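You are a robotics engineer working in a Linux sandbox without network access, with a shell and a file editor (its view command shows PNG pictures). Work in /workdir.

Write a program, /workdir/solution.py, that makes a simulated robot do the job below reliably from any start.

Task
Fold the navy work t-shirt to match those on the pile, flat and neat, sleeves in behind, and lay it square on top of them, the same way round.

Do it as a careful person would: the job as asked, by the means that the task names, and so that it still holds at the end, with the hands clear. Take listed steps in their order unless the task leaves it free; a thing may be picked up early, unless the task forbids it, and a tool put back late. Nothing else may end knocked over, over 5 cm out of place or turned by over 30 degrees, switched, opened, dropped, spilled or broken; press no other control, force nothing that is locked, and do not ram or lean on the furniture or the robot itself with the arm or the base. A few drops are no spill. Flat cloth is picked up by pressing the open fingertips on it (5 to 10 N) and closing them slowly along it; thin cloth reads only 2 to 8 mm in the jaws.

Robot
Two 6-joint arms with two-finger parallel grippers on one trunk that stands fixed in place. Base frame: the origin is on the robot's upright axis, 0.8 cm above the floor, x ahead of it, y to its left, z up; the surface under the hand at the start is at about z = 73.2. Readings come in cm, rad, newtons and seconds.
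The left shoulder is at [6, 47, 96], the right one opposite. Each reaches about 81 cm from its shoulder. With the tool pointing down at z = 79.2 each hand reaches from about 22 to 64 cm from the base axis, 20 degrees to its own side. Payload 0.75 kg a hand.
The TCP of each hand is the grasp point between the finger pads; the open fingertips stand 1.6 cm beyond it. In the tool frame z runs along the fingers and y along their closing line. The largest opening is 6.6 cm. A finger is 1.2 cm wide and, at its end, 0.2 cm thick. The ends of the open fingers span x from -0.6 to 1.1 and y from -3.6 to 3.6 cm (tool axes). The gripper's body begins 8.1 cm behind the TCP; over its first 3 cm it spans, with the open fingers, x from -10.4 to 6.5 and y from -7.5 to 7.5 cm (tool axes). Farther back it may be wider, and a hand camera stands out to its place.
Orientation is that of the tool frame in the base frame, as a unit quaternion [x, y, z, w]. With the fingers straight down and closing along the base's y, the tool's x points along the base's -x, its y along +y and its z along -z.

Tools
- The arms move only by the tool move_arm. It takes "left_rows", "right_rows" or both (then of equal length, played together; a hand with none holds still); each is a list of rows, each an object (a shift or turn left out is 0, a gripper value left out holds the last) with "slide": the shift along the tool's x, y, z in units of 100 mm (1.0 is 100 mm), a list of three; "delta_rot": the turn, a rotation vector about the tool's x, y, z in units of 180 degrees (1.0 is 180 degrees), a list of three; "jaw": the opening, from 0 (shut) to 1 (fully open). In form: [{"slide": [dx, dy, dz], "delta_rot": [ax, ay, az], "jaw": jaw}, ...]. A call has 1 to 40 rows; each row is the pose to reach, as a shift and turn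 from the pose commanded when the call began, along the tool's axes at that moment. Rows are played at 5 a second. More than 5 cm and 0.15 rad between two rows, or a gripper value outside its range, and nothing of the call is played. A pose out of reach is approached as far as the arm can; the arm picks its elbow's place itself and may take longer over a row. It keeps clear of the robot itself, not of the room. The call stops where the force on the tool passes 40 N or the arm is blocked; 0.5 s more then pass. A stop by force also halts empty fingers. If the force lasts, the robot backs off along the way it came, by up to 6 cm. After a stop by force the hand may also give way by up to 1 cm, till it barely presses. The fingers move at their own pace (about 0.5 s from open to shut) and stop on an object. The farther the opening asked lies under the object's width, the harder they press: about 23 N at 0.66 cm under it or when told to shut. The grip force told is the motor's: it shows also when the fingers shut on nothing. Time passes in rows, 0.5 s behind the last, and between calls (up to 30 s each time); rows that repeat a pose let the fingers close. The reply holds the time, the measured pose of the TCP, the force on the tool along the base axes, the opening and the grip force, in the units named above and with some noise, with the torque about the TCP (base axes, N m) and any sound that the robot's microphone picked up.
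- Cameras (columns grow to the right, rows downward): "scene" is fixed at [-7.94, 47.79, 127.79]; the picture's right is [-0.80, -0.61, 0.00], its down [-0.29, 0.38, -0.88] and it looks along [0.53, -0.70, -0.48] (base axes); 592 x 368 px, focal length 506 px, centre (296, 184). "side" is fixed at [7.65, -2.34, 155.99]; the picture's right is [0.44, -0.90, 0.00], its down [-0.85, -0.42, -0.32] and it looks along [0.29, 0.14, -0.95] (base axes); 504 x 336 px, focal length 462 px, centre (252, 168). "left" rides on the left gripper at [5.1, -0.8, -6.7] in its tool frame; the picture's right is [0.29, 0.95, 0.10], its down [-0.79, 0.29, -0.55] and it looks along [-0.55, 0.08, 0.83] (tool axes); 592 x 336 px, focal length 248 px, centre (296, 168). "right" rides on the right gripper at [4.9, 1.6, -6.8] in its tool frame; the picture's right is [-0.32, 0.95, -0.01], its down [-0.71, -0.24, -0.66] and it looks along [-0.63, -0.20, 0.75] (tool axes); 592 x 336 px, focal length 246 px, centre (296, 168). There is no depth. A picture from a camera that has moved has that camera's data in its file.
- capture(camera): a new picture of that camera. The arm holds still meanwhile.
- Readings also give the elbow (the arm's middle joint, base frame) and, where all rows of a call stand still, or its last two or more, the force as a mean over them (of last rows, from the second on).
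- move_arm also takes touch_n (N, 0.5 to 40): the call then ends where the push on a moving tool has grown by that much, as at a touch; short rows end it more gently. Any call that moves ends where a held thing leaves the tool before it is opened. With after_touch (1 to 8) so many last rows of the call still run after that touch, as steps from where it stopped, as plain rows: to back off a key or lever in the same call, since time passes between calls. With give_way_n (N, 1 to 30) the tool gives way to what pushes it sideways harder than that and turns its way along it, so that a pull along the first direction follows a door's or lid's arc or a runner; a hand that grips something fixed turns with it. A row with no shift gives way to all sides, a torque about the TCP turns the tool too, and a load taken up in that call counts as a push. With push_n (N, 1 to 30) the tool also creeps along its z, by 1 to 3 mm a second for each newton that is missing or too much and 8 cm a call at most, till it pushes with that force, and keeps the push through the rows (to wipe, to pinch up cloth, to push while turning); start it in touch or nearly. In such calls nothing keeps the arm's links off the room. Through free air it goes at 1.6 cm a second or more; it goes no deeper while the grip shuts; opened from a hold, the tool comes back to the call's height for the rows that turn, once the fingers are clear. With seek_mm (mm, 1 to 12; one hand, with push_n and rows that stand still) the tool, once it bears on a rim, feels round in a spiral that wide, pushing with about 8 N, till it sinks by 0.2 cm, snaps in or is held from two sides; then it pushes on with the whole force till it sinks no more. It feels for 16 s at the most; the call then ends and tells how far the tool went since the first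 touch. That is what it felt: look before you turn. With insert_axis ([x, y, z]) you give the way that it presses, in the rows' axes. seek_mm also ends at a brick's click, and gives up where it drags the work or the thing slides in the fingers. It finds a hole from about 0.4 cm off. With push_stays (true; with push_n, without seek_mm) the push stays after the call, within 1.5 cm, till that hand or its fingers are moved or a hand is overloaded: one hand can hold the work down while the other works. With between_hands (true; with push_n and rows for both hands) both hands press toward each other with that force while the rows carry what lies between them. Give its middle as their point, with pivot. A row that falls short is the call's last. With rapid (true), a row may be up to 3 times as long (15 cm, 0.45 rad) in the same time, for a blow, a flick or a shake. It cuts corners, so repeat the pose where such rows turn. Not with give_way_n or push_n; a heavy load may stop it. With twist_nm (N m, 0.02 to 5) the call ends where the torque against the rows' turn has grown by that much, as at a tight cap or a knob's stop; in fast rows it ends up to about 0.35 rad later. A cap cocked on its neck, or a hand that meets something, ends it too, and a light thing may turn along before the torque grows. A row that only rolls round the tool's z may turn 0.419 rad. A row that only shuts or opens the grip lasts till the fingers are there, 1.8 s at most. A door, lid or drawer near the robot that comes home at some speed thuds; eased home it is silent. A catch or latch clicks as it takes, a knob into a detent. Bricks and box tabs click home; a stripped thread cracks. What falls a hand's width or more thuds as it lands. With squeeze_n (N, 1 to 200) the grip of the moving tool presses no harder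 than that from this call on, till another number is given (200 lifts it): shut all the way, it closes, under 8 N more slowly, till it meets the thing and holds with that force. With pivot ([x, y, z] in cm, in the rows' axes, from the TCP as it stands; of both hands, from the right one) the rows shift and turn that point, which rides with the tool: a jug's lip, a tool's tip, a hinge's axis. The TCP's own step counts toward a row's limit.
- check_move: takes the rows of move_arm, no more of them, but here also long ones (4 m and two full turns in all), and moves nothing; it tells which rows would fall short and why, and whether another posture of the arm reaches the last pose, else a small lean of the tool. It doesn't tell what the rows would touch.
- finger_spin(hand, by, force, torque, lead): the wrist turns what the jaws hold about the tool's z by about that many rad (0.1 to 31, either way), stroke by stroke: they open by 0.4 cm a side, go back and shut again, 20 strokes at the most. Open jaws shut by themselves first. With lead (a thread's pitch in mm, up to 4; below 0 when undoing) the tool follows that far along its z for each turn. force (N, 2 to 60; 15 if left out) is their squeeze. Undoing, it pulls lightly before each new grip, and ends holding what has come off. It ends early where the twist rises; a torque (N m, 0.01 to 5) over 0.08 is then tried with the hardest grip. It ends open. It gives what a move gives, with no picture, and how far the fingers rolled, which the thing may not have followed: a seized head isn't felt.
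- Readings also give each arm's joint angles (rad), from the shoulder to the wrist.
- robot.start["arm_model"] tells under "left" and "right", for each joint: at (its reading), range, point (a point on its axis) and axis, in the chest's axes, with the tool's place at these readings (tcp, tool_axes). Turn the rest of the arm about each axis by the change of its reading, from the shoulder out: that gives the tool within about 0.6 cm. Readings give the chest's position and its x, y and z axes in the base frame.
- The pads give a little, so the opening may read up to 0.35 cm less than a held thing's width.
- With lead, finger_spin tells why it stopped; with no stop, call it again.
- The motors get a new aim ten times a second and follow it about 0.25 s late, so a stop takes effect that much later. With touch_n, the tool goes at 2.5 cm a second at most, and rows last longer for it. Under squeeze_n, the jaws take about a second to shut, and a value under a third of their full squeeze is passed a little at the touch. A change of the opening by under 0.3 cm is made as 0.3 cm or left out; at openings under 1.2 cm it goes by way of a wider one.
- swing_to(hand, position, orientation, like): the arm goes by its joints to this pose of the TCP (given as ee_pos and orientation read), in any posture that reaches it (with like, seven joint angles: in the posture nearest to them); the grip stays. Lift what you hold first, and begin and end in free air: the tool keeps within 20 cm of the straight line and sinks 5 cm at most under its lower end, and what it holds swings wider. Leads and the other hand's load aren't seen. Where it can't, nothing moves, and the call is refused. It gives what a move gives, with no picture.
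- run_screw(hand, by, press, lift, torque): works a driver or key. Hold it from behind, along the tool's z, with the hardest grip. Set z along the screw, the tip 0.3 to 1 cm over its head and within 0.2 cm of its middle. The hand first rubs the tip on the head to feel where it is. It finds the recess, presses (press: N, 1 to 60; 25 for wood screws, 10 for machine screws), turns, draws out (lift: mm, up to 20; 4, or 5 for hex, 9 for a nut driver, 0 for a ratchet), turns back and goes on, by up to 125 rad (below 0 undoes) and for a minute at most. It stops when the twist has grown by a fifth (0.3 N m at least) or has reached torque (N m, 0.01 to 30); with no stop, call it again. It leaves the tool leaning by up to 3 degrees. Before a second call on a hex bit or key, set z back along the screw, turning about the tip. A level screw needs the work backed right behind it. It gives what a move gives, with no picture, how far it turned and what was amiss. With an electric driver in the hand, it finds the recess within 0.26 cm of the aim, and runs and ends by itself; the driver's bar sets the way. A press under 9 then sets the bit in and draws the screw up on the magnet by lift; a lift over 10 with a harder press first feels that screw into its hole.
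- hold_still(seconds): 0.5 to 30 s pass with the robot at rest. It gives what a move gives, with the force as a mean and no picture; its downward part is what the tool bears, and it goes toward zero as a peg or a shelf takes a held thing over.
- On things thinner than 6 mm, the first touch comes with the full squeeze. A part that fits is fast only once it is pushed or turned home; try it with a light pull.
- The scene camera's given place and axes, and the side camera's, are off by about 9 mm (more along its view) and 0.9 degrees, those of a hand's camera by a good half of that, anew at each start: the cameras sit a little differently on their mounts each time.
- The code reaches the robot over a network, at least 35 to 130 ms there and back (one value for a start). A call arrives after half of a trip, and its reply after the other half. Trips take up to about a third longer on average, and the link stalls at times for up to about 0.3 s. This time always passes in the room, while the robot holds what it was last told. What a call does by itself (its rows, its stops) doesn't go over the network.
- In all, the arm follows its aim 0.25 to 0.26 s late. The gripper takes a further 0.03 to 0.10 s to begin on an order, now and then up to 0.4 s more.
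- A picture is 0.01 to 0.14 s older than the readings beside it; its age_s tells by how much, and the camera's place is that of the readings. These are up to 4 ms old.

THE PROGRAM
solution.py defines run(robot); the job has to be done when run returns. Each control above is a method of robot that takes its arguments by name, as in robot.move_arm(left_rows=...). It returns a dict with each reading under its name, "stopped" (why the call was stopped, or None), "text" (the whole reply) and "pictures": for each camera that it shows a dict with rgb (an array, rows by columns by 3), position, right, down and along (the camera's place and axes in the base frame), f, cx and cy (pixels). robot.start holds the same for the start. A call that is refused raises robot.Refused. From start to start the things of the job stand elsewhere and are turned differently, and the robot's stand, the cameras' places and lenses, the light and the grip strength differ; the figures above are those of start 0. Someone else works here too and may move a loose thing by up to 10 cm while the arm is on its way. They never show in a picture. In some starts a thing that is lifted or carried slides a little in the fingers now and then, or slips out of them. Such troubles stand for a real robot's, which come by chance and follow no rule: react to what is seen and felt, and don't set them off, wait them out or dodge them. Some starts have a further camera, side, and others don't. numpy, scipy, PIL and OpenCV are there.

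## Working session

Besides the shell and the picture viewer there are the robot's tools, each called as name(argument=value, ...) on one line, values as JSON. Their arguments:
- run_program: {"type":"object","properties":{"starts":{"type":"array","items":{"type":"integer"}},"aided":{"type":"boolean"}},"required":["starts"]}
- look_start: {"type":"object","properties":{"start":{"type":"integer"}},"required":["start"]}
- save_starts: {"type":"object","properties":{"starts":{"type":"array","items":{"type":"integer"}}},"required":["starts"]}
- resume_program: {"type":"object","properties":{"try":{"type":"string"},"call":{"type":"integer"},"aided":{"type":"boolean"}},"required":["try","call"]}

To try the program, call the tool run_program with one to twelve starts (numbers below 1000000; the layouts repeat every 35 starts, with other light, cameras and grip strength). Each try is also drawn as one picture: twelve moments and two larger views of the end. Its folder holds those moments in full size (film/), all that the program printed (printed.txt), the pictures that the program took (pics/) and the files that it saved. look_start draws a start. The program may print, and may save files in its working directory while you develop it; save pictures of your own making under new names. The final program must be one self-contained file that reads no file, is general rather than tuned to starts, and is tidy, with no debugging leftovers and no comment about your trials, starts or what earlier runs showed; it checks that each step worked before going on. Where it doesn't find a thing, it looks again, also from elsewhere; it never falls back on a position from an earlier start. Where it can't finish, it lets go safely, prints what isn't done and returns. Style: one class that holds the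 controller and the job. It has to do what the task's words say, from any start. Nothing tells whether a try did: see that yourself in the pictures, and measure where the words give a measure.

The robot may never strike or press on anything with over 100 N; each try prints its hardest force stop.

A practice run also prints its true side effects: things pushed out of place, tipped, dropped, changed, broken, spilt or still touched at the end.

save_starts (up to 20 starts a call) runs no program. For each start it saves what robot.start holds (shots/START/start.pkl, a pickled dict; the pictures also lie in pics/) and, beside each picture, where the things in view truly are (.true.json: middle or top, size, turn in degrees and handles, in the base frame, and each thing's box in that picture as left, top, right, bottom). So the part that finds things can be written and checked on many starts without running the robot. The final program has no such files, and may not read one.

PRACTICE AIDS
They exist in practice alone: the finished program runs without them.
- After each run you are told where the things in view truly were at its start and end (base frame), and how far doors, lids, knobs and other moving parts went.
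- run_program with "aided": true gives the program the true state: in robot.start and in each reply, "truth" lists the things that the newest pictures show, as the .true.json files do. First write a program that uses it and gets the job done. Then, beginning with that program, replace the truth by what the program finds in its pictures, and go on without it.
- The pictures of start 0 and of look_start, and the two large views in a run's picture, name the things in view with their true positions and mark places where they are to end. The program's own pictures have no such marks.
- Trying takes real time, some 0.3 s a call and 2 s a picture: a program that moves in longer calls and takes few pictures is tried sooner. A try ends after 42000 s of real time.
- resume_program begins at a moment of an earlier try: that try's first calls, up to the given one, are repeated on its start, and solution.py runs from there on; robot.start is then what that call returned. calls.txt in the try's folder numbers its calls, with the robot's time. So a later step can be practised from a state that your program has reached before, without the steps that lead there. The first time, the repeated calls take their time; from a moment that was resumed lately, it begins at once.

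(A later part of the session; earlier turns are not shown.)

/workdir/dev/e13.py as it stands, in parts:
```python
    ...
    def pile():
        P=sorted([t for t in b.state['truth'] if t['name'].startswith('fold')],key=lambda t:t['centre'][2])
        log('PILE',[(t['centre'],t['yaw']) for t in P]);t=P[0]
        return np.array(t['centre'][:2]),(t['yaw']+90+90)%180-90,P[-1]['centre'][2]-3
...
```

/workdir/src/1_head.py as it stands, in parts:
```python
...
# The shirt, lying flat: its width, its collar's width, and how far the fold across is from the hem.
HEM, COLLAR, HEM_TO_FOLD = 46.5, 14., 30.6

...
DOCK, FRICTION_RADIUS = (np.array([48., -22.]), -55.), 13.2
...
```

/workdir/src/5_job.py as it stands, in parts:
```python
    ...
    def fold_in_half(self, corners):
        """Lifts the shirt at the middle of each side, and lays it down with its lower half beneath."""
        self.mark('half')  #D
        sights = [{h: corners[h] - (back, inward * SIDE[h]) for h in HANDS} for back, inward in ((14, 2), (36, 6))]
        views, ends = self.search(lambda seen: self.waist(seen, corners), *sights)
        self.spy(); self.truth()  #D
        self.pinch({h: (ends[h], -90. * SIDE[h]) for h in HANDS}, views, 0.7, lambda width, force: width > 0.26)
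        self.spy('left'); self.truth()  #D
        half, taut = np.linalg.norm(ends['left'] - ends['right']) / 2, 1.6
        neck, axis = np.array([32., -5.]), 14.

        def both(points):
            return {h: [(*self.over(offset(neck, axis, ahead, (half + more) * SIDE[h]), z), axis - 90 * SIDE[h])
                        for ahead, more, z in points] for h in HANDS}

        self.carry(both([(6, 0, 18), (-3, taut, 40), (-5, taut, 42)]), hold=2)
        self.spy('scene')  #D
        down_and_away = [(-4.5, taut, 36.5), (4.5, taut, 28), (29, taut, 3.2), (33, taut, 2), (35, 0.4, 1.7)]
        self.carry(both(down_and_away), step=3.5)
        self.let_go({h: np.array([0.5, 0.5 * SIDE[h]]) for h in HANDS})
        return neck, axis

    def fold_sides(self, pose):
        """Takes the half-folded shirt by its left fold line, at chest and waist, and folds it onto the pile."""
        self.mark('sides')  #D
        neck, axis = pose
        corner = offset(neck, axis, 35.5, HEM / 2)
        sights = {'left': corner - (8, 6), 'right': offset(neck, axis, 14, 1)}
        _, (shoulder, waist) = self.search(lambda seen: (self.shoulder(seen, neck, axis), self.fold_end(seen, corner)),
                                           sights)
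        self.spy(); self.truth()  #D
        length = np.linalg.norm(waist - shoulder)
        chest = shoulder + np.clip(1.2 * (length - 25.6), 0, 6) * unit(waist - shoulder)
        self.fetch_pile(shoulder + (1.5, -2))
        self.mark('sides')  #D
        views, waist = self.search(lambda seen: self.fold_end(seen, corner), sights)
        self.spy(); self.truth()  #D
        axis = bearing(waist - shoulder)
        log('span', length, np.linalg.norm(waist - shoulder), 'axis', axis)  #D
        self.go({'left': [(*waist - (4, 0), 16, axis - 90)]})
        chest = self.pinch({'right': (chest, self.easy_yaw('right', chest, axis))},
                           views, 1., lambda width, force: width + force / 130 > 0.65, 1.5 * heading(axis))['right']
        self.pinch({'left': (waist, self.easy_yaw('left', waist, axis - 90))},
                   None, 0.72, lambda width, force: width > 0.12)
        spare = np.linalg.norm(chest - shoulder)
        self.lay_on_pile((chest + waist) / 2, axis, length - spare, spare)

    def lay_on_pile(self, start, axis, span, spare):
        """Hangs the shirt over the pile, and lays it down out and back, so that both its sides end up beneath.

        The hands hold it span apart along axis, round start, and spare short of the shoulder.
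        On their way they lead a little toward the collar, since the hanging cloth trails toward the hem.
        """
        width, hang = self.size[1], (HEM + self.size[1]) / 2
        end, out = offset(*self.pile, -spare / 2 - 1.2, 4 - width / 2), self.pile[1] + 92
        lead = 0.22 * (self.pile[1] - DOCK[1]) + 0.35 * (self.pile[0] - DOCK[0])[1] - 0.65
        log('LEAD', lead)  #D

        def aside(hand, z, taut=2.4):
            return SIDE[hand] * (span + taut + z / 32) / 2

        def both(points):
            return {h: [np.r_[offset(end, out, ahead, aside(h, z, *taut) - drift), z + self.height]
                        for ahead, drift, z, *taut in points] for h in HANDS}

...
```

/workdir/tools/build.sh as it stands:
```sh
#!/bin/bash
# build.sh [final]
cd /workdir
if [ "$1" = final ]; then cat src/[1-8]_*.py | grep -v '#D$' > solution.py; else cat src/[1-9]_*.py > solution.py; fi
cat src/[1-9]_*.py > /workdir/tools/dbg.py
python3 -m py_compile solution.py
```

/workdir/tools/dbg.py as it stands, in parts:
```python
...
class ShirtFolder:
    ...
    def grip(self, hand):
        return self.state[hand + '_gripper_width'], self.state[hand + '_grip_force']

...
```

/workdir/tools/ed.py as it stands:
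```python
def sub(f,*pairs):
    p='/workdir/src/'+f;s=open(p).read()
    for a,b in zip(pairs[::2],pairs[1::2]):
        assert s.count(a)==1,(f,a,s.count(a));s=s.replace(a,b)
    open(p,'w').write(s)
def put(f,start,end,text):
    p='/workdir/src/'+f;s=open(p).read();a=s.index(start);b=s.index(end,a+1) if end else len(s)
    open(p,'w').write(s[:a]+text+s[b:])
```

```bash
cd /workdir; sed -n 330,400p src/5_job.py; cat src/2_motion.py
```

```text
            (bottom, top), beyond = self.inspect()
            miss = (bottom + top) / 2
            if abs(miss) < 1.5 or last:
                break
            self.tug(top - 4.4 if miss < 0 else bottom + 3.8, -miss)
        if beyond > 3:
            raise Setback('it stands out beyond the pile')

    def stand_back(self, hands=HANDS):
        """Opens hands and lifts them clear."""
        ways = {}
        for h in hands:
            tip, rest = self.aim[h][0], np.array([32, 40 * SIDE[h]])
            ways[h] = [(*tip[:2] + 3 * unit(rest - tip[:2]), max(tip[2] - self.table, 15)), (*rest, 30, 0)]
        self.go(ways, jaw=1)

    def lay_down(self):
        """Frees the hands. If the shirt hangs from one, strings it out on the table, and tells how it should lie."""
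        self.mark('lay')  #D
        hand = next((h for h in HANDS if self.holds(h) and self.tip(h)[2] > self.table + 15), None)
        self.stand_back([h for h in HANDS if h != hand])
        if hand is None:
            return None
        side = SIDE[hand]
        far, y = np.array([56 + 3 * side, 4 - 6 * side]), 10.5 + 31.5 * side
        near = np.array([max(27., self.edge(y) + 5), y])
        yaw, length = bearing(far - near), min(np.linalg.norm(far - near), 50)
        way = [(50, 2 + 6 * side, 67, yaw), (*far + (-3, 3 * side), 61), (*far, length), self.over(near, 2)]
        self.go({hand: way}, step=3.5)
        self.let_go({hand: -heading(yaw)})
        return {h: offset(near, yaw - 5 * side, (HEM - 1.5) * (h != hand)) for h in HANDS}, True

    def fold(self):
        """The steps in their order. Each hands on what it knows of the shirt, and starts anew if the shirt is moved."""
        known = self.survey()
        self.make_room()
        for step in (self.spread, self.fold_in_half, self.fold_sides):
            for last in (False, False, False, True):
                try:
                    known = step(known)
                    break
                except Moved:
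                    if last:
                        raise
                except Slipped:
                    if last or step != self.spread:
                        raise
                    known = self.lay_down() or known
        self.square_up()

    def run(self):
        for part, failure in ((self.fold, 'The shirt is not neatly folded on the pile'),
                              (self.lay_down, 'The shirt could not be laid down gently'),
                              (self.return_pile, 'The pile is not back in its place'),
                              (self.stand_back, 'The hands are not clear')):
            try:
                part()
            except Exception as trouble:
                print(f'{failure}: {trouble}.')
                log('TROUBLE', trouble, traceback.format_exc()); self.spy('side', 'left', 'right')  #D
        self.spy('side', 'scene'); self.truth()  #D


def run(robot):
    ShirtFolder(robot).run()
class ShirtFolder:
    """The controller and the job."""

    def __init__(self, robot):
        self.robot = robot
        self.state = dict(robot.start)
        self.errors = np.zeros(ERRORS['side'].stop)
        self.sent = {h: self.reading(h) for h in HANDS}
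        self.aim = dict(self.sent)
        self.yaw = dict.fromkeys(HANDS, 0.)
        self.table = 74.
        self.edge = self.size = self.print = self.height = self.top = self.home = self.pile = None

    # ---------------------------------------------------------------- moving

    def reading(self, hand):
        """The finger tips and the tool's axes as the motors tell them."""
        axes = Rotation.from_quat(self.state[hand + '_orientation']).as_matrix()
        return np.array(self.state[hand + '_ee_pos']) + TIP * axes[:, 2], axes

    def amend(self, hand, pose, sign):
        """Turns a pose as read into the true one (sign 1), or a true one into what to ask for (sign -1)."""
        tip, axes = pose
        change = sign * levers(hand, tip, axes, tip)[:, :10] @ self.errors[ERRORS[hand]][:10]
        return tip + change[3:], Rotation.from_rotvec(change[:3]).as_matrix() @ axes

    def tip(self, hand):
        return self.amend(hand, self.reading(hand), 1)[0]

    def lag(self, hand):
        return self.aim[hand][0] - self.tip(hand)

    def grip(self, hand):
        return self.state[hand + '_gripper_width'], self.state[hand + '_grip_force']

    def holds(self, hand, least=0.04):
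        width, force = self.grip(hand)
        return least < width < 1.2 and force > 1.5

    def easy_yaw(self, hand, place, yaw):
        """The yaw nearest to the given one with which both fingers reach down to a place."""
        tip, yaws = np.r_[place, self.table - 0.5], yaw + np.arange(-60., 61., 3.)
        return min(yaws, key=lambda a: 1e3 * posture(hand, tip, a, self.table, True)[1] + abs(a - yaw))

    def swing(self, hand, tip, axes, yaw):
        """Takes an empty hand through free air to a pose."""
        pose = self.amend(hand, (np.array(tip, float), axes), -1)
        self.state.update(self.robot.swing_to(hand=hand, position=(pose[0] - TIP * pose[1][:, 2]).tolist(),
                                              orientation=Rotation.from_matrix(pose[1]).as_quat().tolist()))
        self.sent[hand], self.aim[hand], self.yaw[hand] = pose, (np.array(tip, float), axes), yaw
        self.arrived([hand])

    def arrived(self, hands):
        """Raises a setback if the last move was stopped, or has fallen well short."""
        self.rep('move', hands)  #D
        why = self.state['stopped'] or next((k for k in self.state if 'out of reach' in k), None)
        if not why:
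            return
        near = max(np.linalg.norm(self.lag(hand)) for hand in hands) < 3
        self.state = {k: v for k, v in self.state.items() if 'out of reach' not in k}
        for hand in HANDS if self.state['stopped'] else hands:
            self.sent[hand] = self.reading(hand)
            self.aim[hand] = self.amend(hand, self.sent[hand], 1)
        if self.state['stopped'] or not near:
            raise (Slipped if 'left the tool' in why else Setback)(f'a move ended early ({why})')

    def glide(self, goals, step=4.5, jaw=None, hold=0, **options):
        """Moves along straight lines, step a row. goals: for each hand equally many (finger tips, tool axes)."""
        paths = {h: [self.sent[h]] for h in goals}
        for poses in zip(*goals.values()):
            ends = {h: self.amend(h, pose, -1) for h, pose in zip(goals, poses)}
            moves = {h: (tip - paths[h][-1][0], Rotation.from_matrix(axes @ paths[h][-1][1].T).as_rotvec())
                     for h, (tip, axes) in ends.items()}
            count = 1 + int(max(max(np.linalg.norm(shift) / step, np.linalg.norm(turn) / 0.14) - 0.02
                                for shift, turn in moves.values()))
            for h, (shift, turn) in moves.items():
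                tip, axes = paths[h][-1]
                paths[h] += [(tip + t * shift, Rotation.from_rotvec(t * turn).as_matrix() @ axes)
                             for t in np.arange(1, count + 1) / count]
        paths = {h: path[1:] + path[-1:] * hold for h, path in paths.items()}
        self.aim.update({h: poses[-1] for h, poses in goals.items()})
        grip = {} if jaw is None else {'jaw': float(jaw)}
        for first in range(0, max(map(len, paths.values())), 40):
            rows = {}
            for h, path in paths.items():
                (tip0, axes0), part = self.sent[h], path[first:first + 40]
                rows[h + '_rows'] = [
                    {'slide': (axes0.T @ (tip - tip0 - TIP * (axes - axes0)[:, 2]) / 10).tolist(),
                     'delta_rot': (Rotation.from_matrix(axes0.T @ axes).as_rotvec() / np.pi).tolist(), **grip}
                    for tip, axes in part]
            self.state.update(self.robot.move_arm(**rows, **options))
            self.sent.update({h: path[:first + 40][-1] for h, path in paths.items()})
            self.arrived(list(goals))

    def go(self, ways, step=4.5, **options):
        """ways: for each hand equally many (x, y, height[, yaw]). The tools lean only as far as they must."""
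        at = {h: np.r_[self.aim[h][0], self.yaw[h]] for h in ways}
        goals = {h: [] for h in ways}
        for points in zip(*ways.values()):
            ends = {h: np.r_[p, at[h][len(p):]] + [0, 0, self.table, 0] for h, p in zip(ways, points)}
            count = 1 + int(max(max(np.linalg.norm((ends[h] - at[h])[:3]) / (2 * step), abs(ends[h] - at[h])[3] / 45)
                                for h in ways))
            for h, t in itertools.product(ways, np.arange(1, count + 1) / count):
                *tip, yaw = at[h] + t * (ends[h] - at[h])
                goals[h].append((np.array(tip), posture(h, np.array(tip), yaw, self.table)[0]))
                if (b := strain(h, np.array(tip), goals[h][-1][1][None], self.table)[0]) > 0: log('  !! strain', h, np.array(tip), b)  #D
            at = ends
        for h in ways:
            self.yaw[h] = at[h][3]
        self.glide(goals, step, **options)

    def carry(self, ways, **options):
        """Moves the hands that hold the shirt, and checks that they still do."""
        self.go(ways, **options)
        if not all(map(self.holds, ways)):
            raise Slipped('the shirt has slipped out of the fingers')

    def press(self, spots, height=0., jaw=0., level=True, force=5., views=None):
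        """Sets the finger tips down on what lies at about that height. spots: for each hand (place, yaw).

        With the views that the spots were chosen from, it first makes sure that the cloth still lies as they show it.
        """
        poses, above = {}, {}
        for h, (place, yaw) in spots.items():
            tip = np.r_[place, self.table + height]
            axes, bad = posture(h, tip, yaw, self.table + height, level)
            if bad > 0.8:
                raise Setback(f'the {h} hand cannot reach {np.round(place)}')
            tip += UP * max(-1.1 * axes[2, 0], 0.6 * axes[2, 0])
            poses[h], self.yaw[h] = (tip, axes), yaw
            tip = tip + 3 * UP - 8 * axes[:, 2]
            above[h] = [(tip, posture(h, tip, yaw, self.table, level)[0])]
        self.glide(above, jaw=jaw)
        if views and self.has_moved(views, spots):
            raise Moved('the shirt keeps being moved')
        self.glide({h: [(tip + 2 * UP, axes)] for h, (tip, axes) in poses.items()})
        free = {h: self.state[h + '_force'][2] for h in spots}
        poses = {h: (tip + self.lag(h) * [0.7, 0.7, 0], axes) for h, (tip, axes) in poses.items()}
        give = {h: min(1, (np.linalg.norm(spots[h][0] - SHOULDER[h][:2]) / 40) ** 2) for h in spots}
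        deeper = {h: [(tip + d * UP, axes) for d in (1.6, 0.9, 0.45 - 0.3 * give[h])]
                  for h, (tip, axes) in poses.items()}
        for _ in range(16):
            try:
                self.glide(deeper)
            except Setback:
                if 'force' not in (self.state['stopped'] or ''):
                    raise
            lack = {h: force + free[h] - self.state[h + '_force'][2] for h in spots if self.lag(h)[2] > -0.9}
            deeper = {h: [(self.aim[h][0] - UP * give[h] * (0.25 + min(f, 6) / 15), self.aim[h][1])]
                      for h, f in lack.items() if f > 0}
            if not deeper:
                return
        raise Setback('the finger tips have met nothing')

    def tighten(self, hand):
        """Fingers may stop short of their full squeeze; asked for a little more, they go on to it."""
        force = self.grip(hand)[1]
        if self.holds(hand) and force < 24:
            for squeeze in (force + 4, 200):
                self.glide({hand: [self.aim[hand]]}, jaw=0, squeeze_n=squeeze)
            log('TIGHT', hand, force, self.grip(hand))  #D

    def pinch(self, spots, views, opening, enough, inward=(0, 0)):
        """Pinches up flat cloth till the fingers hold enough of it, and tells where they did.

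        spots: for each hand (place, yaw). enough: tells from width and force whether a hold is good.
        inward: the shift from one try to the next.
        """
        spots, wanting = dict(spots), list(spots)
        for more in (0, 1, 2):
            self.press({h: spots[h] for h in wanting}, jaw=min(1, opening + 0.2 * more), force=5 + 2 * more,
                       views=None if more else views)
            down = {h: self.aim[h] for h in wanting}
            self.glide({h: [down[h]] * 2 for h in wanting}, jaw=0, squeeze_n=18)
            self.glide({h: [(tip + d * UP, axes) for d in (0.2, 1, 3)] for h, (tip, axes) in down.items()},
                       jaw=0, squeeze_n=200)
            for h in wanting:
                self.tighten(h)
            log('PINCH', self.stage, more, {h: (self.state[h + '_gripper_width'], self.state[h + '_grip_force']) for h in wanting})  #D
            wanting = [h for h in wanting if not (self.holds(h) and (more == 2 or enough(*self.grip(h))))]
            if not wanting:
                return {h: place for h, (place, _) in spots.items()}
            self.glide({h: [(down[h][0] + 1.5 * UP, down[h][1])] for h in wanting}, jaw=opening)
            for h in wanting:
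                place = spots[h][0] + inward
                yaw = self.easy_yaw(h, place, spots[h][1])
                if posture(h, np.r_[place, self.table], yaw, self.table, True)[1] < 0.5:
                    spots[h] = place, yaw
        raise Setback('a pinch has caught no cloth')

    def let_go(self, ways, opening=0.45):
        """Opens the hands and lifts them off. ways: for each hand the level shift with which it leaves."""
        goals = {}
        for h, way in ways.items():
            tip, axes = self.aim[h]
            goals[h] = [(tip, axes), (tip + np.r_[0.5 * way, 0.6], axes)]
            goals[h] += [(p, posture(h, p, self.yaw[h], self.table)[0]) for p in tip + [(*way, 2.5), (*way, 8)]]
        self.glide(goals, jaw=opening)

    def feel(self, place, height):
        """The z of the surface at a place, by touch."""
        self.press({'right': (place, 0.)}, height + 0.6, jaw=0.2, level=False)
        z = self.tip('right')[2]
        self.go({'right': [(*place, 14)]})
        return z
```

```bash
cd /workdir; cat src/4_find.py; cat src/9_debug.py; cat tools/sum.sh; cat tools/tru.py
```

```text
    # ---------------------------------------------------------------- finding

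    def find_edge(self, views):
        """The table's near edge, as x over y."""
        cloth, bare, _ = self.chart(views, 0)
        top = cv2.morphologyEx(np.uint8(cloth | bare), cv2.MORPH_CLOSE, disk(1))
        line = self.outline(cv2.morphologyEx(top, cv2.MORPH_OPEN, disk(3)))
        ys = [y for y in range(-40, 41, 2) if np.any(abs(line[:, 1] - y) < 0.5)]
        near = np.float32([(line[abs(line[:, 1] - y) < 0.5, 0].min(), y) for y in ys])
        dx, dy, x, y = cv2.fitLine(near, cv2.DIST_L1, 0, 0.01, 0.01).ravel()
        return np.poly1d([dx / dy, x - y * dx / dy])

    @staticmethod
    def badge(marks):
        """The middle of the largest solid patch of print, if there is one."""
        labels, count = ndimage.label(cv2.morphologyEx(np.uint8(marks), cv2.MORPH_OPEN, disk(1.6)))
        return places(max((labels == k + 1 for k in range(count)), key=np.sum)).mean(0) if count else None

    def measure_pile(self, views):
        """Finds the pile, the printed patch that is all but a rectangle, and takes its measures."""
        cloth, _, marks = self.chart(views, 2.5)
        for patch in self.patches(cloth):
            points, badge = places(patch), self.badge(marks & patch)
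            middle, size, angle = cv2.minAreaRect(np.float32(points))
            if badge is None or len(points) * CELL ** 2 < 0.82 * np.prod(size) or not 1.1 < max(size) / min(size) < 1.6:
                continue
            angle += 90 * (size[0] < size[1])
            angle += 180 * ((places(marks & patch).mean(0) - badge) @ heading(angle) > 0)
            band = abs((points - middle) @ heading(angle)) < 10
            self.size = np.array([max(size), band.sum() * CELL ** 2 / 20])
            self.pile = np.array(middle), wrap(angle)
            log('pile', self.pile, self.size, local(badge, *self.pile))  #D
            return
        raise Setback('the pile is not in sight')

    def learn_print(self, views, top):
        """Notes how high the pile's top is, and where the print lies on it."""
        spots = local(places(self.chart(views, top)[2])[::7], *self.pile)
        self.top, self.print = top, spots[np.all(abs(spots) < self.size / 2 - 3, 1)]

    @staticmethod
    def match(terms, middle, angle, spin=2.):
        """The pose, near the given one, at which sets of points cover most of their charts, and that sum of shares."""
        terms = [(cv2.GaussianBlur(np.float32(chart), (0, 0), 2), points) for chart, points in terms]
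        for step, count in ((0.8, 18), (0.15, 8)):
            grid = middle + step * np.array(list(itertools.product(range(-count, count + 1), repeat=2)))
            fits = []
            for a in angle + spin * step * np.arange(-count, count + 1):
                turn = np.array([heading(a), heading(a + 90)])
                score = sum(sample(chart, grid[:, None] + points @ turn).mean(1) for chart, points in terms)
                fits.append((score.max(), a, grid[score.argmax()]))
            fit, angle, middle = max(fits, key=lambda f: f[0])
        return middle, angle, fit

    def free_rim(self, cloth, bare, pose):
        """The outline of the cloth where bare table adjoins it, as seen from a pose."""
        line = self.outline(cloth)
        return local(line[sample(cv2.dilate(np.uint8(bare), disk(1)), line) > 0], *pose)

    def slant(self, line):
        """By how much the straight edges in an outline of the pile are turned against its axes."""
        line = line[(abs((abs(line) - self.size / 2).max(1)) < 2.5) & (line[:, 0] < self.size[0] / 2 - 5)]
        chords = line[int(5 / CELL):] - line[:-int(5 / CELL)]
        turns = wrap(4 * bearing(chords.T)) / 4
        turns = turns[(abs(turns) < 12) & (np.linalg.norm(chords, axis=1) < 5.1)]
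        return np.median(turns) if len(turns) > 50 else 0.

    def match_pile(self, views, middle, angle):
        """The pile's pose, near the given one, and how well its rim and print fit the pictures.

        The print alone then tells its place more closely, and its straight edges its heading.
        """
        (cloth, bare, _), marks = self.chart(views, self.top - 1.2), self.chart(views, self.top)[2]
        t = np.linspace(-0.85, 0.85, 12)
        rim = np.concatenate([np.c_[t, 0 * t + s][:, ::d] for s in (-1, 1) for d in (1, -1)])
        outward = np.trunc(rim)
        rim = rim * self.size / 2
        collar = outward[:, 0] > 0
        inner = np.r_[rim - outward * np.where(collar, 4.5, 0.6)[:, None], rim * 0.5]
        terms = [(bare, rim + outward * 0.6), (cloth - 2. * bare - 1, inner), (marks, self.print)]
        *pose, fit = self.match(terms, middle, angle)
        *closer, share = self.match(terms[2:], *pose, 0.7)
        self.note = pose, share  #D
        if share > 0.6:
            pose = closer[0], closer[1] + self.slant(self.free_rim(cloth, bare, closer))
        return *pose, fit

    def beside_pile(self, cloth, margin=2.):
        """A chart of cloth without the pile."""
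        corners = [offset(*self.pile, *((self.size / 2 + margin) * s)) for s in ((1, 1), (1, -1), (-1, -1), (-1, 1))]
        labels, _ = ndimage.label(cv2.fillConvexPoly(np.uint8(cloth), np.int32((corners - ORIGIN) / CELL), 0))
        return labels == 1 + np.bincount(labels.ravel(), minlength=2)[1:].argmax()

    def hem_corners(self, views, guess, strung_out):
        """The corners of the hem, for each hand its own. Those of a heap lie toward the robot, far apart.

        Those of a shirt that has been strung out by one of them lie near the guess.
        """
        cloth, bare, _ = self.chart(views)
        line = self.outline(self.beside_pile(cloth))
        x, y = places(np.ones_like(bare)).T
        corners = line[self.corners(line, bare | (x < self.edge(y) + 0.5).reshape(bare.shape), 42)]
        self.dots(corners, (0, 255, 255)); self.dots(guess.values(), (255, 0, 255))  #D

        def fits(left, right):
            if strung_out:
                return (np.linalg.norm(left - right) > HEM - 9
                        and max(np.linalg.norm(left - guess['left']), np.linalg.norm(right - guess['right'])) < 14)
            along = bearing(left - right)
            return abs(along - 90) < 70 and max(local(line, left, along)[:, 1]) < 6

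        pairs = [(a, b) for a, b in itertools.permutations(corners, 2)
                 if HEM / 2 < np.linalg.norm(a - b) < HEM + 2 and fits(a, b)]
        if not pairs:
            raise Setback('the corners of the hem are not in sight')
        return dict(zip(HANDS, min(pairs, key=lambda pair: sum(p[0] - self.edge(p[1]) for p in pair)
                                   - 0.7 * np.linalg.norm(pair[0] - pair[1]))))

    def waist(self, views, corners):
        """On the shirt laid with its hem flat: where the fold across meets each side. corners are guesses."""
        cloth, bare, _ = self.chart(views)
        shirt = self.beside_pile(cloth, 0.5)
        rim = np.array([(0, y) for y in np.arange(-0.9, 1, 0.1)]
                       + [(-x, y) for x in np.arange(0.05, 1, 0.1) for y in (-1, 1)])
        outer, inner = (rim * (HEM_TO_FOLD, HEM / 2 + gap) + (gap, 0) for gap in (1.5, -2))
        middle, axis = (corners['left'] + corners['right']) / 2, bearing(corners['left'] - corners['right']) - 90
        middle, _, fit = self.match([(bare, outer), (shirt, inner)], middle, axis, 0.7)
        log('waist fit %.2f' % fit, middle - (corners['left'] + corners['right']) / 2)  #D
        line, ends = self.outline(shirt), {}
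        for h in HANDS:
            ahead, out = (local(line, middle, axis) * (1, SIDE[h]) - (0, HEM / 2)).T
            hem = ahead[(abs(ahead) < 6) & (abs(out + 5.5) < 3)]
            side = out[(abs(ahead + HEM_TO_FOLD - 5) < 5) & (abs(out) < 7)]
            if fit < 1.4 or min(len(hem), len(side)) < 15:
                raise Setback('the lower half of the shirt does not lie flat')
            ends[h] = offset(middle, axis, np.median(hem) - HEM_TO_FOLD, (HEM / 2 + np.median(side) - 2.2) * SIDE[h])
        self.dots(ends.values())  #D
        return ends

    def shoulder(self, views, neck, axis):
        """On the shirt folded in half: where the left fold starts, near the shoulder. neck and axis are guesses."""
        cloth, bare, marks = self.chart(views)
        shirt = self.beside_pile(cloth, 0.5)
        middle, angle, fit = self.match([(marks & shirt, self.print)], offset(neck, axis, 18), axis + 180, 0.7)
        if fit < 0.3:
            raise Setback('the print is not in sight')
        line = self.outline(shirt)
        tip = offset(middle, angle, self.size[0] / 2 + 0.5, -COLLAR / 2)
        tips = [p for p in line[self.corners(line, bare, 30)] if np.linalg.norm(p - tip) < 4]
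        log('shoulder: print', middle, 'axis %.1f fit %.2f' % (angle - 180, fit), 'tips', [local(p, middle, angle) for p in tips])  #D
        tip = min(tips, key=lambda p: np.linalg.norm(p - tip), default=tip)
        axis = bearing(middle - tip) + np.degrees(np.arctan(COLLAR / (self.size[0] + 1)))
        spot = offset(tip, axis, 8, (self.size[1] - COLLAR) / 2 - 0.3)
        self.dots([middle, tip, spot]); log('shoulder: tip', tip, 'axis %.1f' % axis, spot)  #D
        return spot

    def fold_end(self, views, corner):
        """On the shirt folded in half: where the left fold ends, near the far edge. corner is a guess."""
        cloth, bare, _ = self.chart(views)
        line = self.outline(cloth)
        ends = [k for k in self.corners(line, bare, 17) if np.linalg.norm(line[k] - corner) < 12]
        if not ends:
            raise Setback('the corner of the fold is not in sight')
        end = max(ends, key=lambda k: line[k] @ heading(55))
        fold = line.take(range(end, end - int(20 / CELL), -1), 0, mode='wrap')
        k = np.argmax(np.linalg.norm(fold - line[end], axis=1) > (HEM - self.size[1]) / 2 + 1.7)
        spot = offset(fold[k], bearing(fold[k + 25] - fold[k - 25]) + 90, -1.2)
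        self.dots([line[end], spot]); log('fold end', line[end], spot)  #D
        return spot



import os, pickle, time, traceback, json
np.set_printoptions(precision=2, suppress=True, linewidth=160)
LIVE = '/runs/' in os.getcwd() or 'mock' in os.getcwd()
LOG = open('log.txt', 'w') if LIVE else None
def log(*a): print(*a, file=LOG, flush=True)
START = int(os.getcwd().split('start')[-1].split('_')[0]) if 'start' in os.getcwd() else -1
_V = json.load(open('/workdir/src/var.json')) if os.path.exists('/workdir/src/var.json') else {}
VAR = {**_V.get('all', {}), **_V.get(str(START), {})}
def var(name, default): return VAR.get(name, default)


class Tap:
    def __init__(s, robot): s.r = robot; s.start = robot.start; s.Refused = robot.Refused; s.n = 0; s.things = {}; s.see(robot.start)
    def see(s, r):
        for t in sorted(r.get('truth') or [], key=lambda t: t.get('centre', [0, 0, 0])[2]): s.things[t['name'][:4]] = t
        low = sorted([t for t in r.get('truth') or [] if t['name'][:4] == 'fold'], key=lambda t: t['centre'][2])
        if len(low) > 1: s.things['low'] = low[0]
    def __getattr__(s, k):
        def f(**kw):
            r = getattr(s.r, k)(**kw); s.n += 1; s.see(r); return r
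        return f


class Debug(ShirtFolder):
    def __init__(s, robot):
        s.t0 = time.time(); s.views = []; s.nshow = 0; s.stage = ''; s.im = None; s.out = ''
        super().__init__(Tap(robot))
    def mark(s, name):
        s.stage = name; log(f'=== {name} t={s.state["time_s"]:.1f} real={time.time()-s.t0:.0f} #{s.robot.n}')
        if var('stop', '') == name: raise KeyboardInterrupt
    def rep(s, what, hands):
        o = f"[{time.time()-s.t0:5.0f} t={s.state['time_s']:.1f} #{s.robot.n}] {s.state['stopped'] or ''}"
        for h in hands:
            o += f" | {h[0]} {(s.tip(h)-s.table*UP).round(1)} e={(-s.lag(h)).round(1)} ln={np.degrees(np.arccos(min(1,-s.aim[h][1][2,2]))):.0f} F={np.round(s.state[h+'_force']).astype(int)} w={s.state[h+'_gripper_width']}/{s.state[h+'_grip_force']:.0f}"
        log(' '.join(o.split()))
    def keep(s, view, cam):
        view.update(cam=cam, n=s.robot.n, stage=s.stage, things=dict(s.robot.things))
        os.makedirs('v', exist_ok=True)
        pickle.dump(dict(view={k: v for k, v in view.items() if k != 'rgb'}, me={k: v for k, v in vars(s).items() if k not in ('robot', 'state', 'views', 'im')}), open(f'v/{s.robot.n:03d}_{cam}.pkl', 'wb'))
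    def spy(s, *cams):
        for c in cams or ('side',):
            if c in s.robot.start['pictures']: s.shoot(c)
    def truth(s, shirt=1):
        t = s.robot.things.get('navy', {}) if shirt else {}; p = s.robot.things.get('fold', {})
        log('truth', *[f'{k}={t[k]}'.replace(', ', ',') for k in t if k not in ('name', 'box')], 'pile', p.get('centre'), p.get('yaw', -90) + 90, 'low', *s.robot.things.get('low', {}).get('centre', ()), s.robot.things.get('low', {}).get('yaw', -90) + 90)
    def show(s, views, height, cloth, light):
        S = W = 0
        for v in views[-4:]:
            im = s.flatten(v, np.float32(v['rgb']), height); n, l = s.colours(v, height)
            if l.sum() < 50: continue
            w = (n | l) / (1 + (((np.indices(n.shape)[::-1].transpose(1, 2, 0) * CELL + ORIGIN - v['position'][:2]) ** 2).sum(2) / 200)) ** 6 + 1e-9 * (im.sum(2) > 0)
            S = S + im / np.median(im[l][::9], 0) * w[..., None]; W = W + w
        im = np.uint8(255 * np.clip(1.5 * S / (W + 1e-20)[..., None], 0, 1))[..., ::-1].copy()
        im[cloth & ~ndimage.binary_erosion(cloth)] = (0, 200, 0)
        s.im = im; s.nshow += 1; s.dots([])
    def dots(s, pts, colour=(0, 0, 255), closed=False):
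        P = [tuple(np.rint((np.asarray(p)[:2] - ORIGIN) / CELL).astype(int).tolist()) for p in pts]
        if closed: cv2.polylines(s.im, [np.array(P)], True, colour, 1)
        else:
            for p in P: cv2.circle(s.im, p, 2, colour, -1)
        cv2.imwrite(f'{s.out}c{s.nshow:02d}_{s.stage}.png', s.im.transpose(1, 0, 2)[::-1, ::-1])


def run(robot):
    job = Debug(robot); log('VAR', VAR)
    try: job.run()
    except KeyboardInterrupt: pass
    except Exception: log(traceback.format_exc()); raise
#!/bin/bash
# sum.sh RUN : key lines, edges, packet picture
cd /workdir; S=$(ls -d runs/$1_start* | sed 's/.*start//' | sort -n)
for s in $S; do echo -n "#$s "; grep -h '^VAR {.[a-z]\|^PINCH\|^TUG\|^span\|^inspect\|^SEARCH\|^TROUBLE\|^table\|^moved [a-z]* [1-9]\|Error' runs/$1_start$s/log.txt | tr -d "'{}:,()[]" | sed 's/left //; s/right //; s/\([0-9]\.[0-9][0-9]\)[0-9]*/\1/g; s/PINCH \(...\)[a-z]*/\1/; s/^table.*edge *[^ ]* */edge /; s/\(0\.[0-9]*\) \([0-9]*\)\.[0-9]\b/\1\/\2/g; s/^span [^ ]*/len/; s/inspect beyond\( [^ ]*\).*/bey\1/' | tr '\n' ';'; echo; done
python3 tools/edges.py $1 | cut -c1-${W:-82}
python3 tools/pk.py ${C:-4} $(for s in $S; do echo $1_$s:check:right:-2; done)
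# tru.py RUN: the packet's true corners and neck in the top pile shirt's frame
import sys,re,glob,json,numpy as np
np.set_printoptions(precision=1,suppress=True,linewidth=200)
R=[]
for r in sys.argv[1:]:
  for f in sorted(glob.glob(f'/workdir/runs/{r}_start*/log.txt'),key=lambda f:int(f.split('start')[1][:-8])):
    t=open(f).read()
    if '=== check' not in t: continue
    L=[l for l in t.split('\n') if l.startswith('truth c')]
    if not L: continue
    l=L[-1];g=lambda k:np.array(json.loads(re.search(' '+k+r'=(\S+)',l)[1]))
    m=re.search(r'pile (\[.*\]) (\S+) low (\S+) (\S+) \S+ (\S+)',l);p=np.array(json.loads(m[1]));a=np.radians(float(m[2]));M=np.array([[np.cos(a),-np.sin(a)],[np.sin(a),np.cos(a)]])
    loc=lambda q:(q[...,:2]-p[:2])@M
    c=loc(g('corners'));c=c[np.argsort(np.arctan2(c[:,1],c[:,0])%(2*np.pi))]
    row=np.r_[c.ravel(),loc(g('neck')),loc(g('centre')),g('top_z')-p[2],loc(g('own_corners')[:2]).ravel()];R.append(row)
    print('%4s'%f.split('start')[1][:-8],' '.join('%5.1f'%x for x in row))
print('      topL        botL        botR        topR        neck        centre      top   hemR        hemL')
for n,x in(('med',np.median(R,0)),('std',np.std(R,0))):print('%4s'%n,' '.join('%5.1f'%v for v in x))
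```

```bash
cd /workdir; python3 - <<'E'
import sys; sys.path.insert(0,'tools')
from ed import *
sub('1_head.py','46.5, 14., 30.6','46.5, 14., 29.8')
sub('5_job.py','np.clip(1.2 * (length - 25.6), 0, 6)','np.clip(1.2 * (length - 25.4), 0, 7)',
 '[(6, 0, 18), (-3, taut, 40), (-5, taut, 42)]','[(6, 0, 18), (-3.5, taut, 41), (-5.5, taut, 43)]',
 '[(-4.5, taut, 36.5), (4.5, taut, 28),','[(-5, taut, 37.3), (4, taut, 28.8),',
 "lead = 0.22 * (self.pile[1] - DOCK[1]) + 0.35 * (self.pile[0] - DOCK[0])[1] - 0.65",
 "lead = 0.22 * (self.pile[1] - DOCK[1]) + 0.35 * (self.pile[0] - DOCK[0])[1] - 0.65\n        lead = min(lead + np.clip(6 * (self.grip('left')[0] - 0.38), -1, 1), 2.2)")
E
tools/build.sh; cat src/var.json; python3 tools/tru.py 066 062 | tail -30
```

```text
{}
 407  16.8  13.3 -16.7  12.9 -16.3 -12.1  15.8 -14.6  17.2  -0.4  -0.2   0.1   4.8  10.6   2.0  13.8  -2.5
 408  14.8  15.4 -19.7  13.9 -17.3 -12.3  15.0 -12.0  16.7   2.3  -2.4   1.3   4.7   9.0   4.5   9.0  -1.4
 412  15.5  15.2 -17.3  12.3 -17.2 -13.0  16.2 -14.2  18.0   0.9  -0.8   0.0   4.5  11.3   2.6  11.0  -2.4
 413  17.4  12.8 -18.1  10.2 -17.0 -13.8  15.5 -15.9  17.4  -0.4  -0.6  -1.5   4.7   9.0  -0.1  10.4  -6.7
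 414  15.6  14.0 -18.3  10.2 -15.9 -14.5  15.7 -13.5  17.0   0.8  -0.8  -1.1   4.7  11.8   0.1  14.2  -6.1
 415  16.0  14.1 -17.9  12.3 -17.3 -11.8  15.8 -12.6  18.0   3.0  -1.4   1.0   4.5  10.8   3.5  10.5  -1.8
 416  15.4  14.0 -19.4  13.1 -17.4 -14.8  13.4 -14.2  15.7   1.5  -2.7   0.4   4.3   6.2  -1.0  11.0  -7.3
 417  17.3  12.6 -17.9  12.0 -16.6 -12.4  15.4 -12.7  17.5   0.8  -1.9   0.1   5.4   8.0  -1.7   9.8  -1.7
 418  15.8  13.3 -18.9  12.1 -17.6 -12.7  15.5 -14.3  15.6   1.0  -1.6  -0.1   4.3   7.7   1.5  12.6  -5.0
 419  15.7  14.8 -18.5  13.0 -18.1 -11.2  13.7 -13.5  16.3   0.7  -1.7   1.0   4.3   9.6   2.7  11.4  -2.9
 420  15.8  14.3 -17.3  12.4 -15.7 -14.5  15.2 -14.4  17.4   0.3  -1.1  -0.3   5.4   9.5   2.2  11.6  -4.1
 421  18.9  13.5 -15.5  14.3 -18.2 -12.4  12.9 -15.3  18.0  -2.1  -0.2   0.2   4.7  12.9   5.4   9.8  -4.0
 281  16.4  13.7 -17.0  12.2 -17.0 -13.4  15.7 -14.8  17.9  -0.4  -0.7  -0.2   4.5  12.1   3.7  10.1  -2.9
 286  14.0  13.3 -20.0  11.3 -16.7 -15.0  15.3 -13.6  16.2   0.7  -2.1  -0.7   4.8   7.6   2.1   9.8  -2.5
 287  15.9  13.8 -16.8  12.3 -17.7 -12.1  13.5 -14.8  16.9  -0.3  -0.7  -0.1   4.6  13.1   2.9  13.4  -8.0
 289  13.5  14.2 -19.1  11.3 -17.0 -13.0  13.0 -14.4  15.2  -0.2  -2.1  -1.0   5.2  10.3   1.2  13.8  -8.4
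 290  16.9  15.0 -19.6  10.6 -17.6 -13.5  15.2 -12.9  17.7  -0.9  -2.3   0.6   4.9   3.6   0.1   7.1  -3.0
 313  14.1  15.4 -18.0  12.5 -16.8 -13.6  15.1 -14.5  16.8   0.5  -1.2   0.2   4.3  10.5   4.7  13.2  -4.3
 316  15.8  16.2 -16.5  13.2 -17.0 -13.8  14.6 -15.0  17.0  -1.0  -0.7  -0.0   4.8  12.3   8.0  11.1  -3.7
 321  15.3  13.8 -18.3  11.1 -17.3 -13.9  13.5 -15.2  16.0  -0.1  -1.7  -1.0   5.5  10.4   1.4  10.3  -5.5
 322  19.0  12.4 -15.2  12.8 -16.0 -13.4  13.9 -15.7  18.8  -1.8   0.2  -0.7   5.0  12.1   0.1  11.7  -4.9
 324  16.4  12.5 -17.4  12.0 -16.8 -12.9  14.3 -14.9  17.2  -0.9  -0.5  -0.5   4.9  12.0   0.9  14.3  -7.0
 325  15.3  12.1 -16.6  10.8 -18.0 -13.7  13.9 -16.9  16.5  -2.6  -2.0  -1.1   5.7   6.5  -0.6  10.2  -5.2
 348  12.5  14.0 -20.1  12.7 -18.3 -12.8  14.5 -14.0  15.5   1.6  -2.9  -0.0   4.7   6.2   1.2  12.5  -5.4
      topL        botL        botR        topR        neck        centre      top   hemR        hemL
 med  15.8  13.9 -17.9  12.3 -17.1 -13.2  15.1 -14.4  17.0   0.1  -1.3  -0.0   4.7  10.4   1.7  11.1  -4.2
 std   1.5   1.0   1.3   1.0   0.7   1.0   1.0   1.1   0.9   1.3   0.8   0.7   0.4   2.4   2.2   1.8   2.0
```

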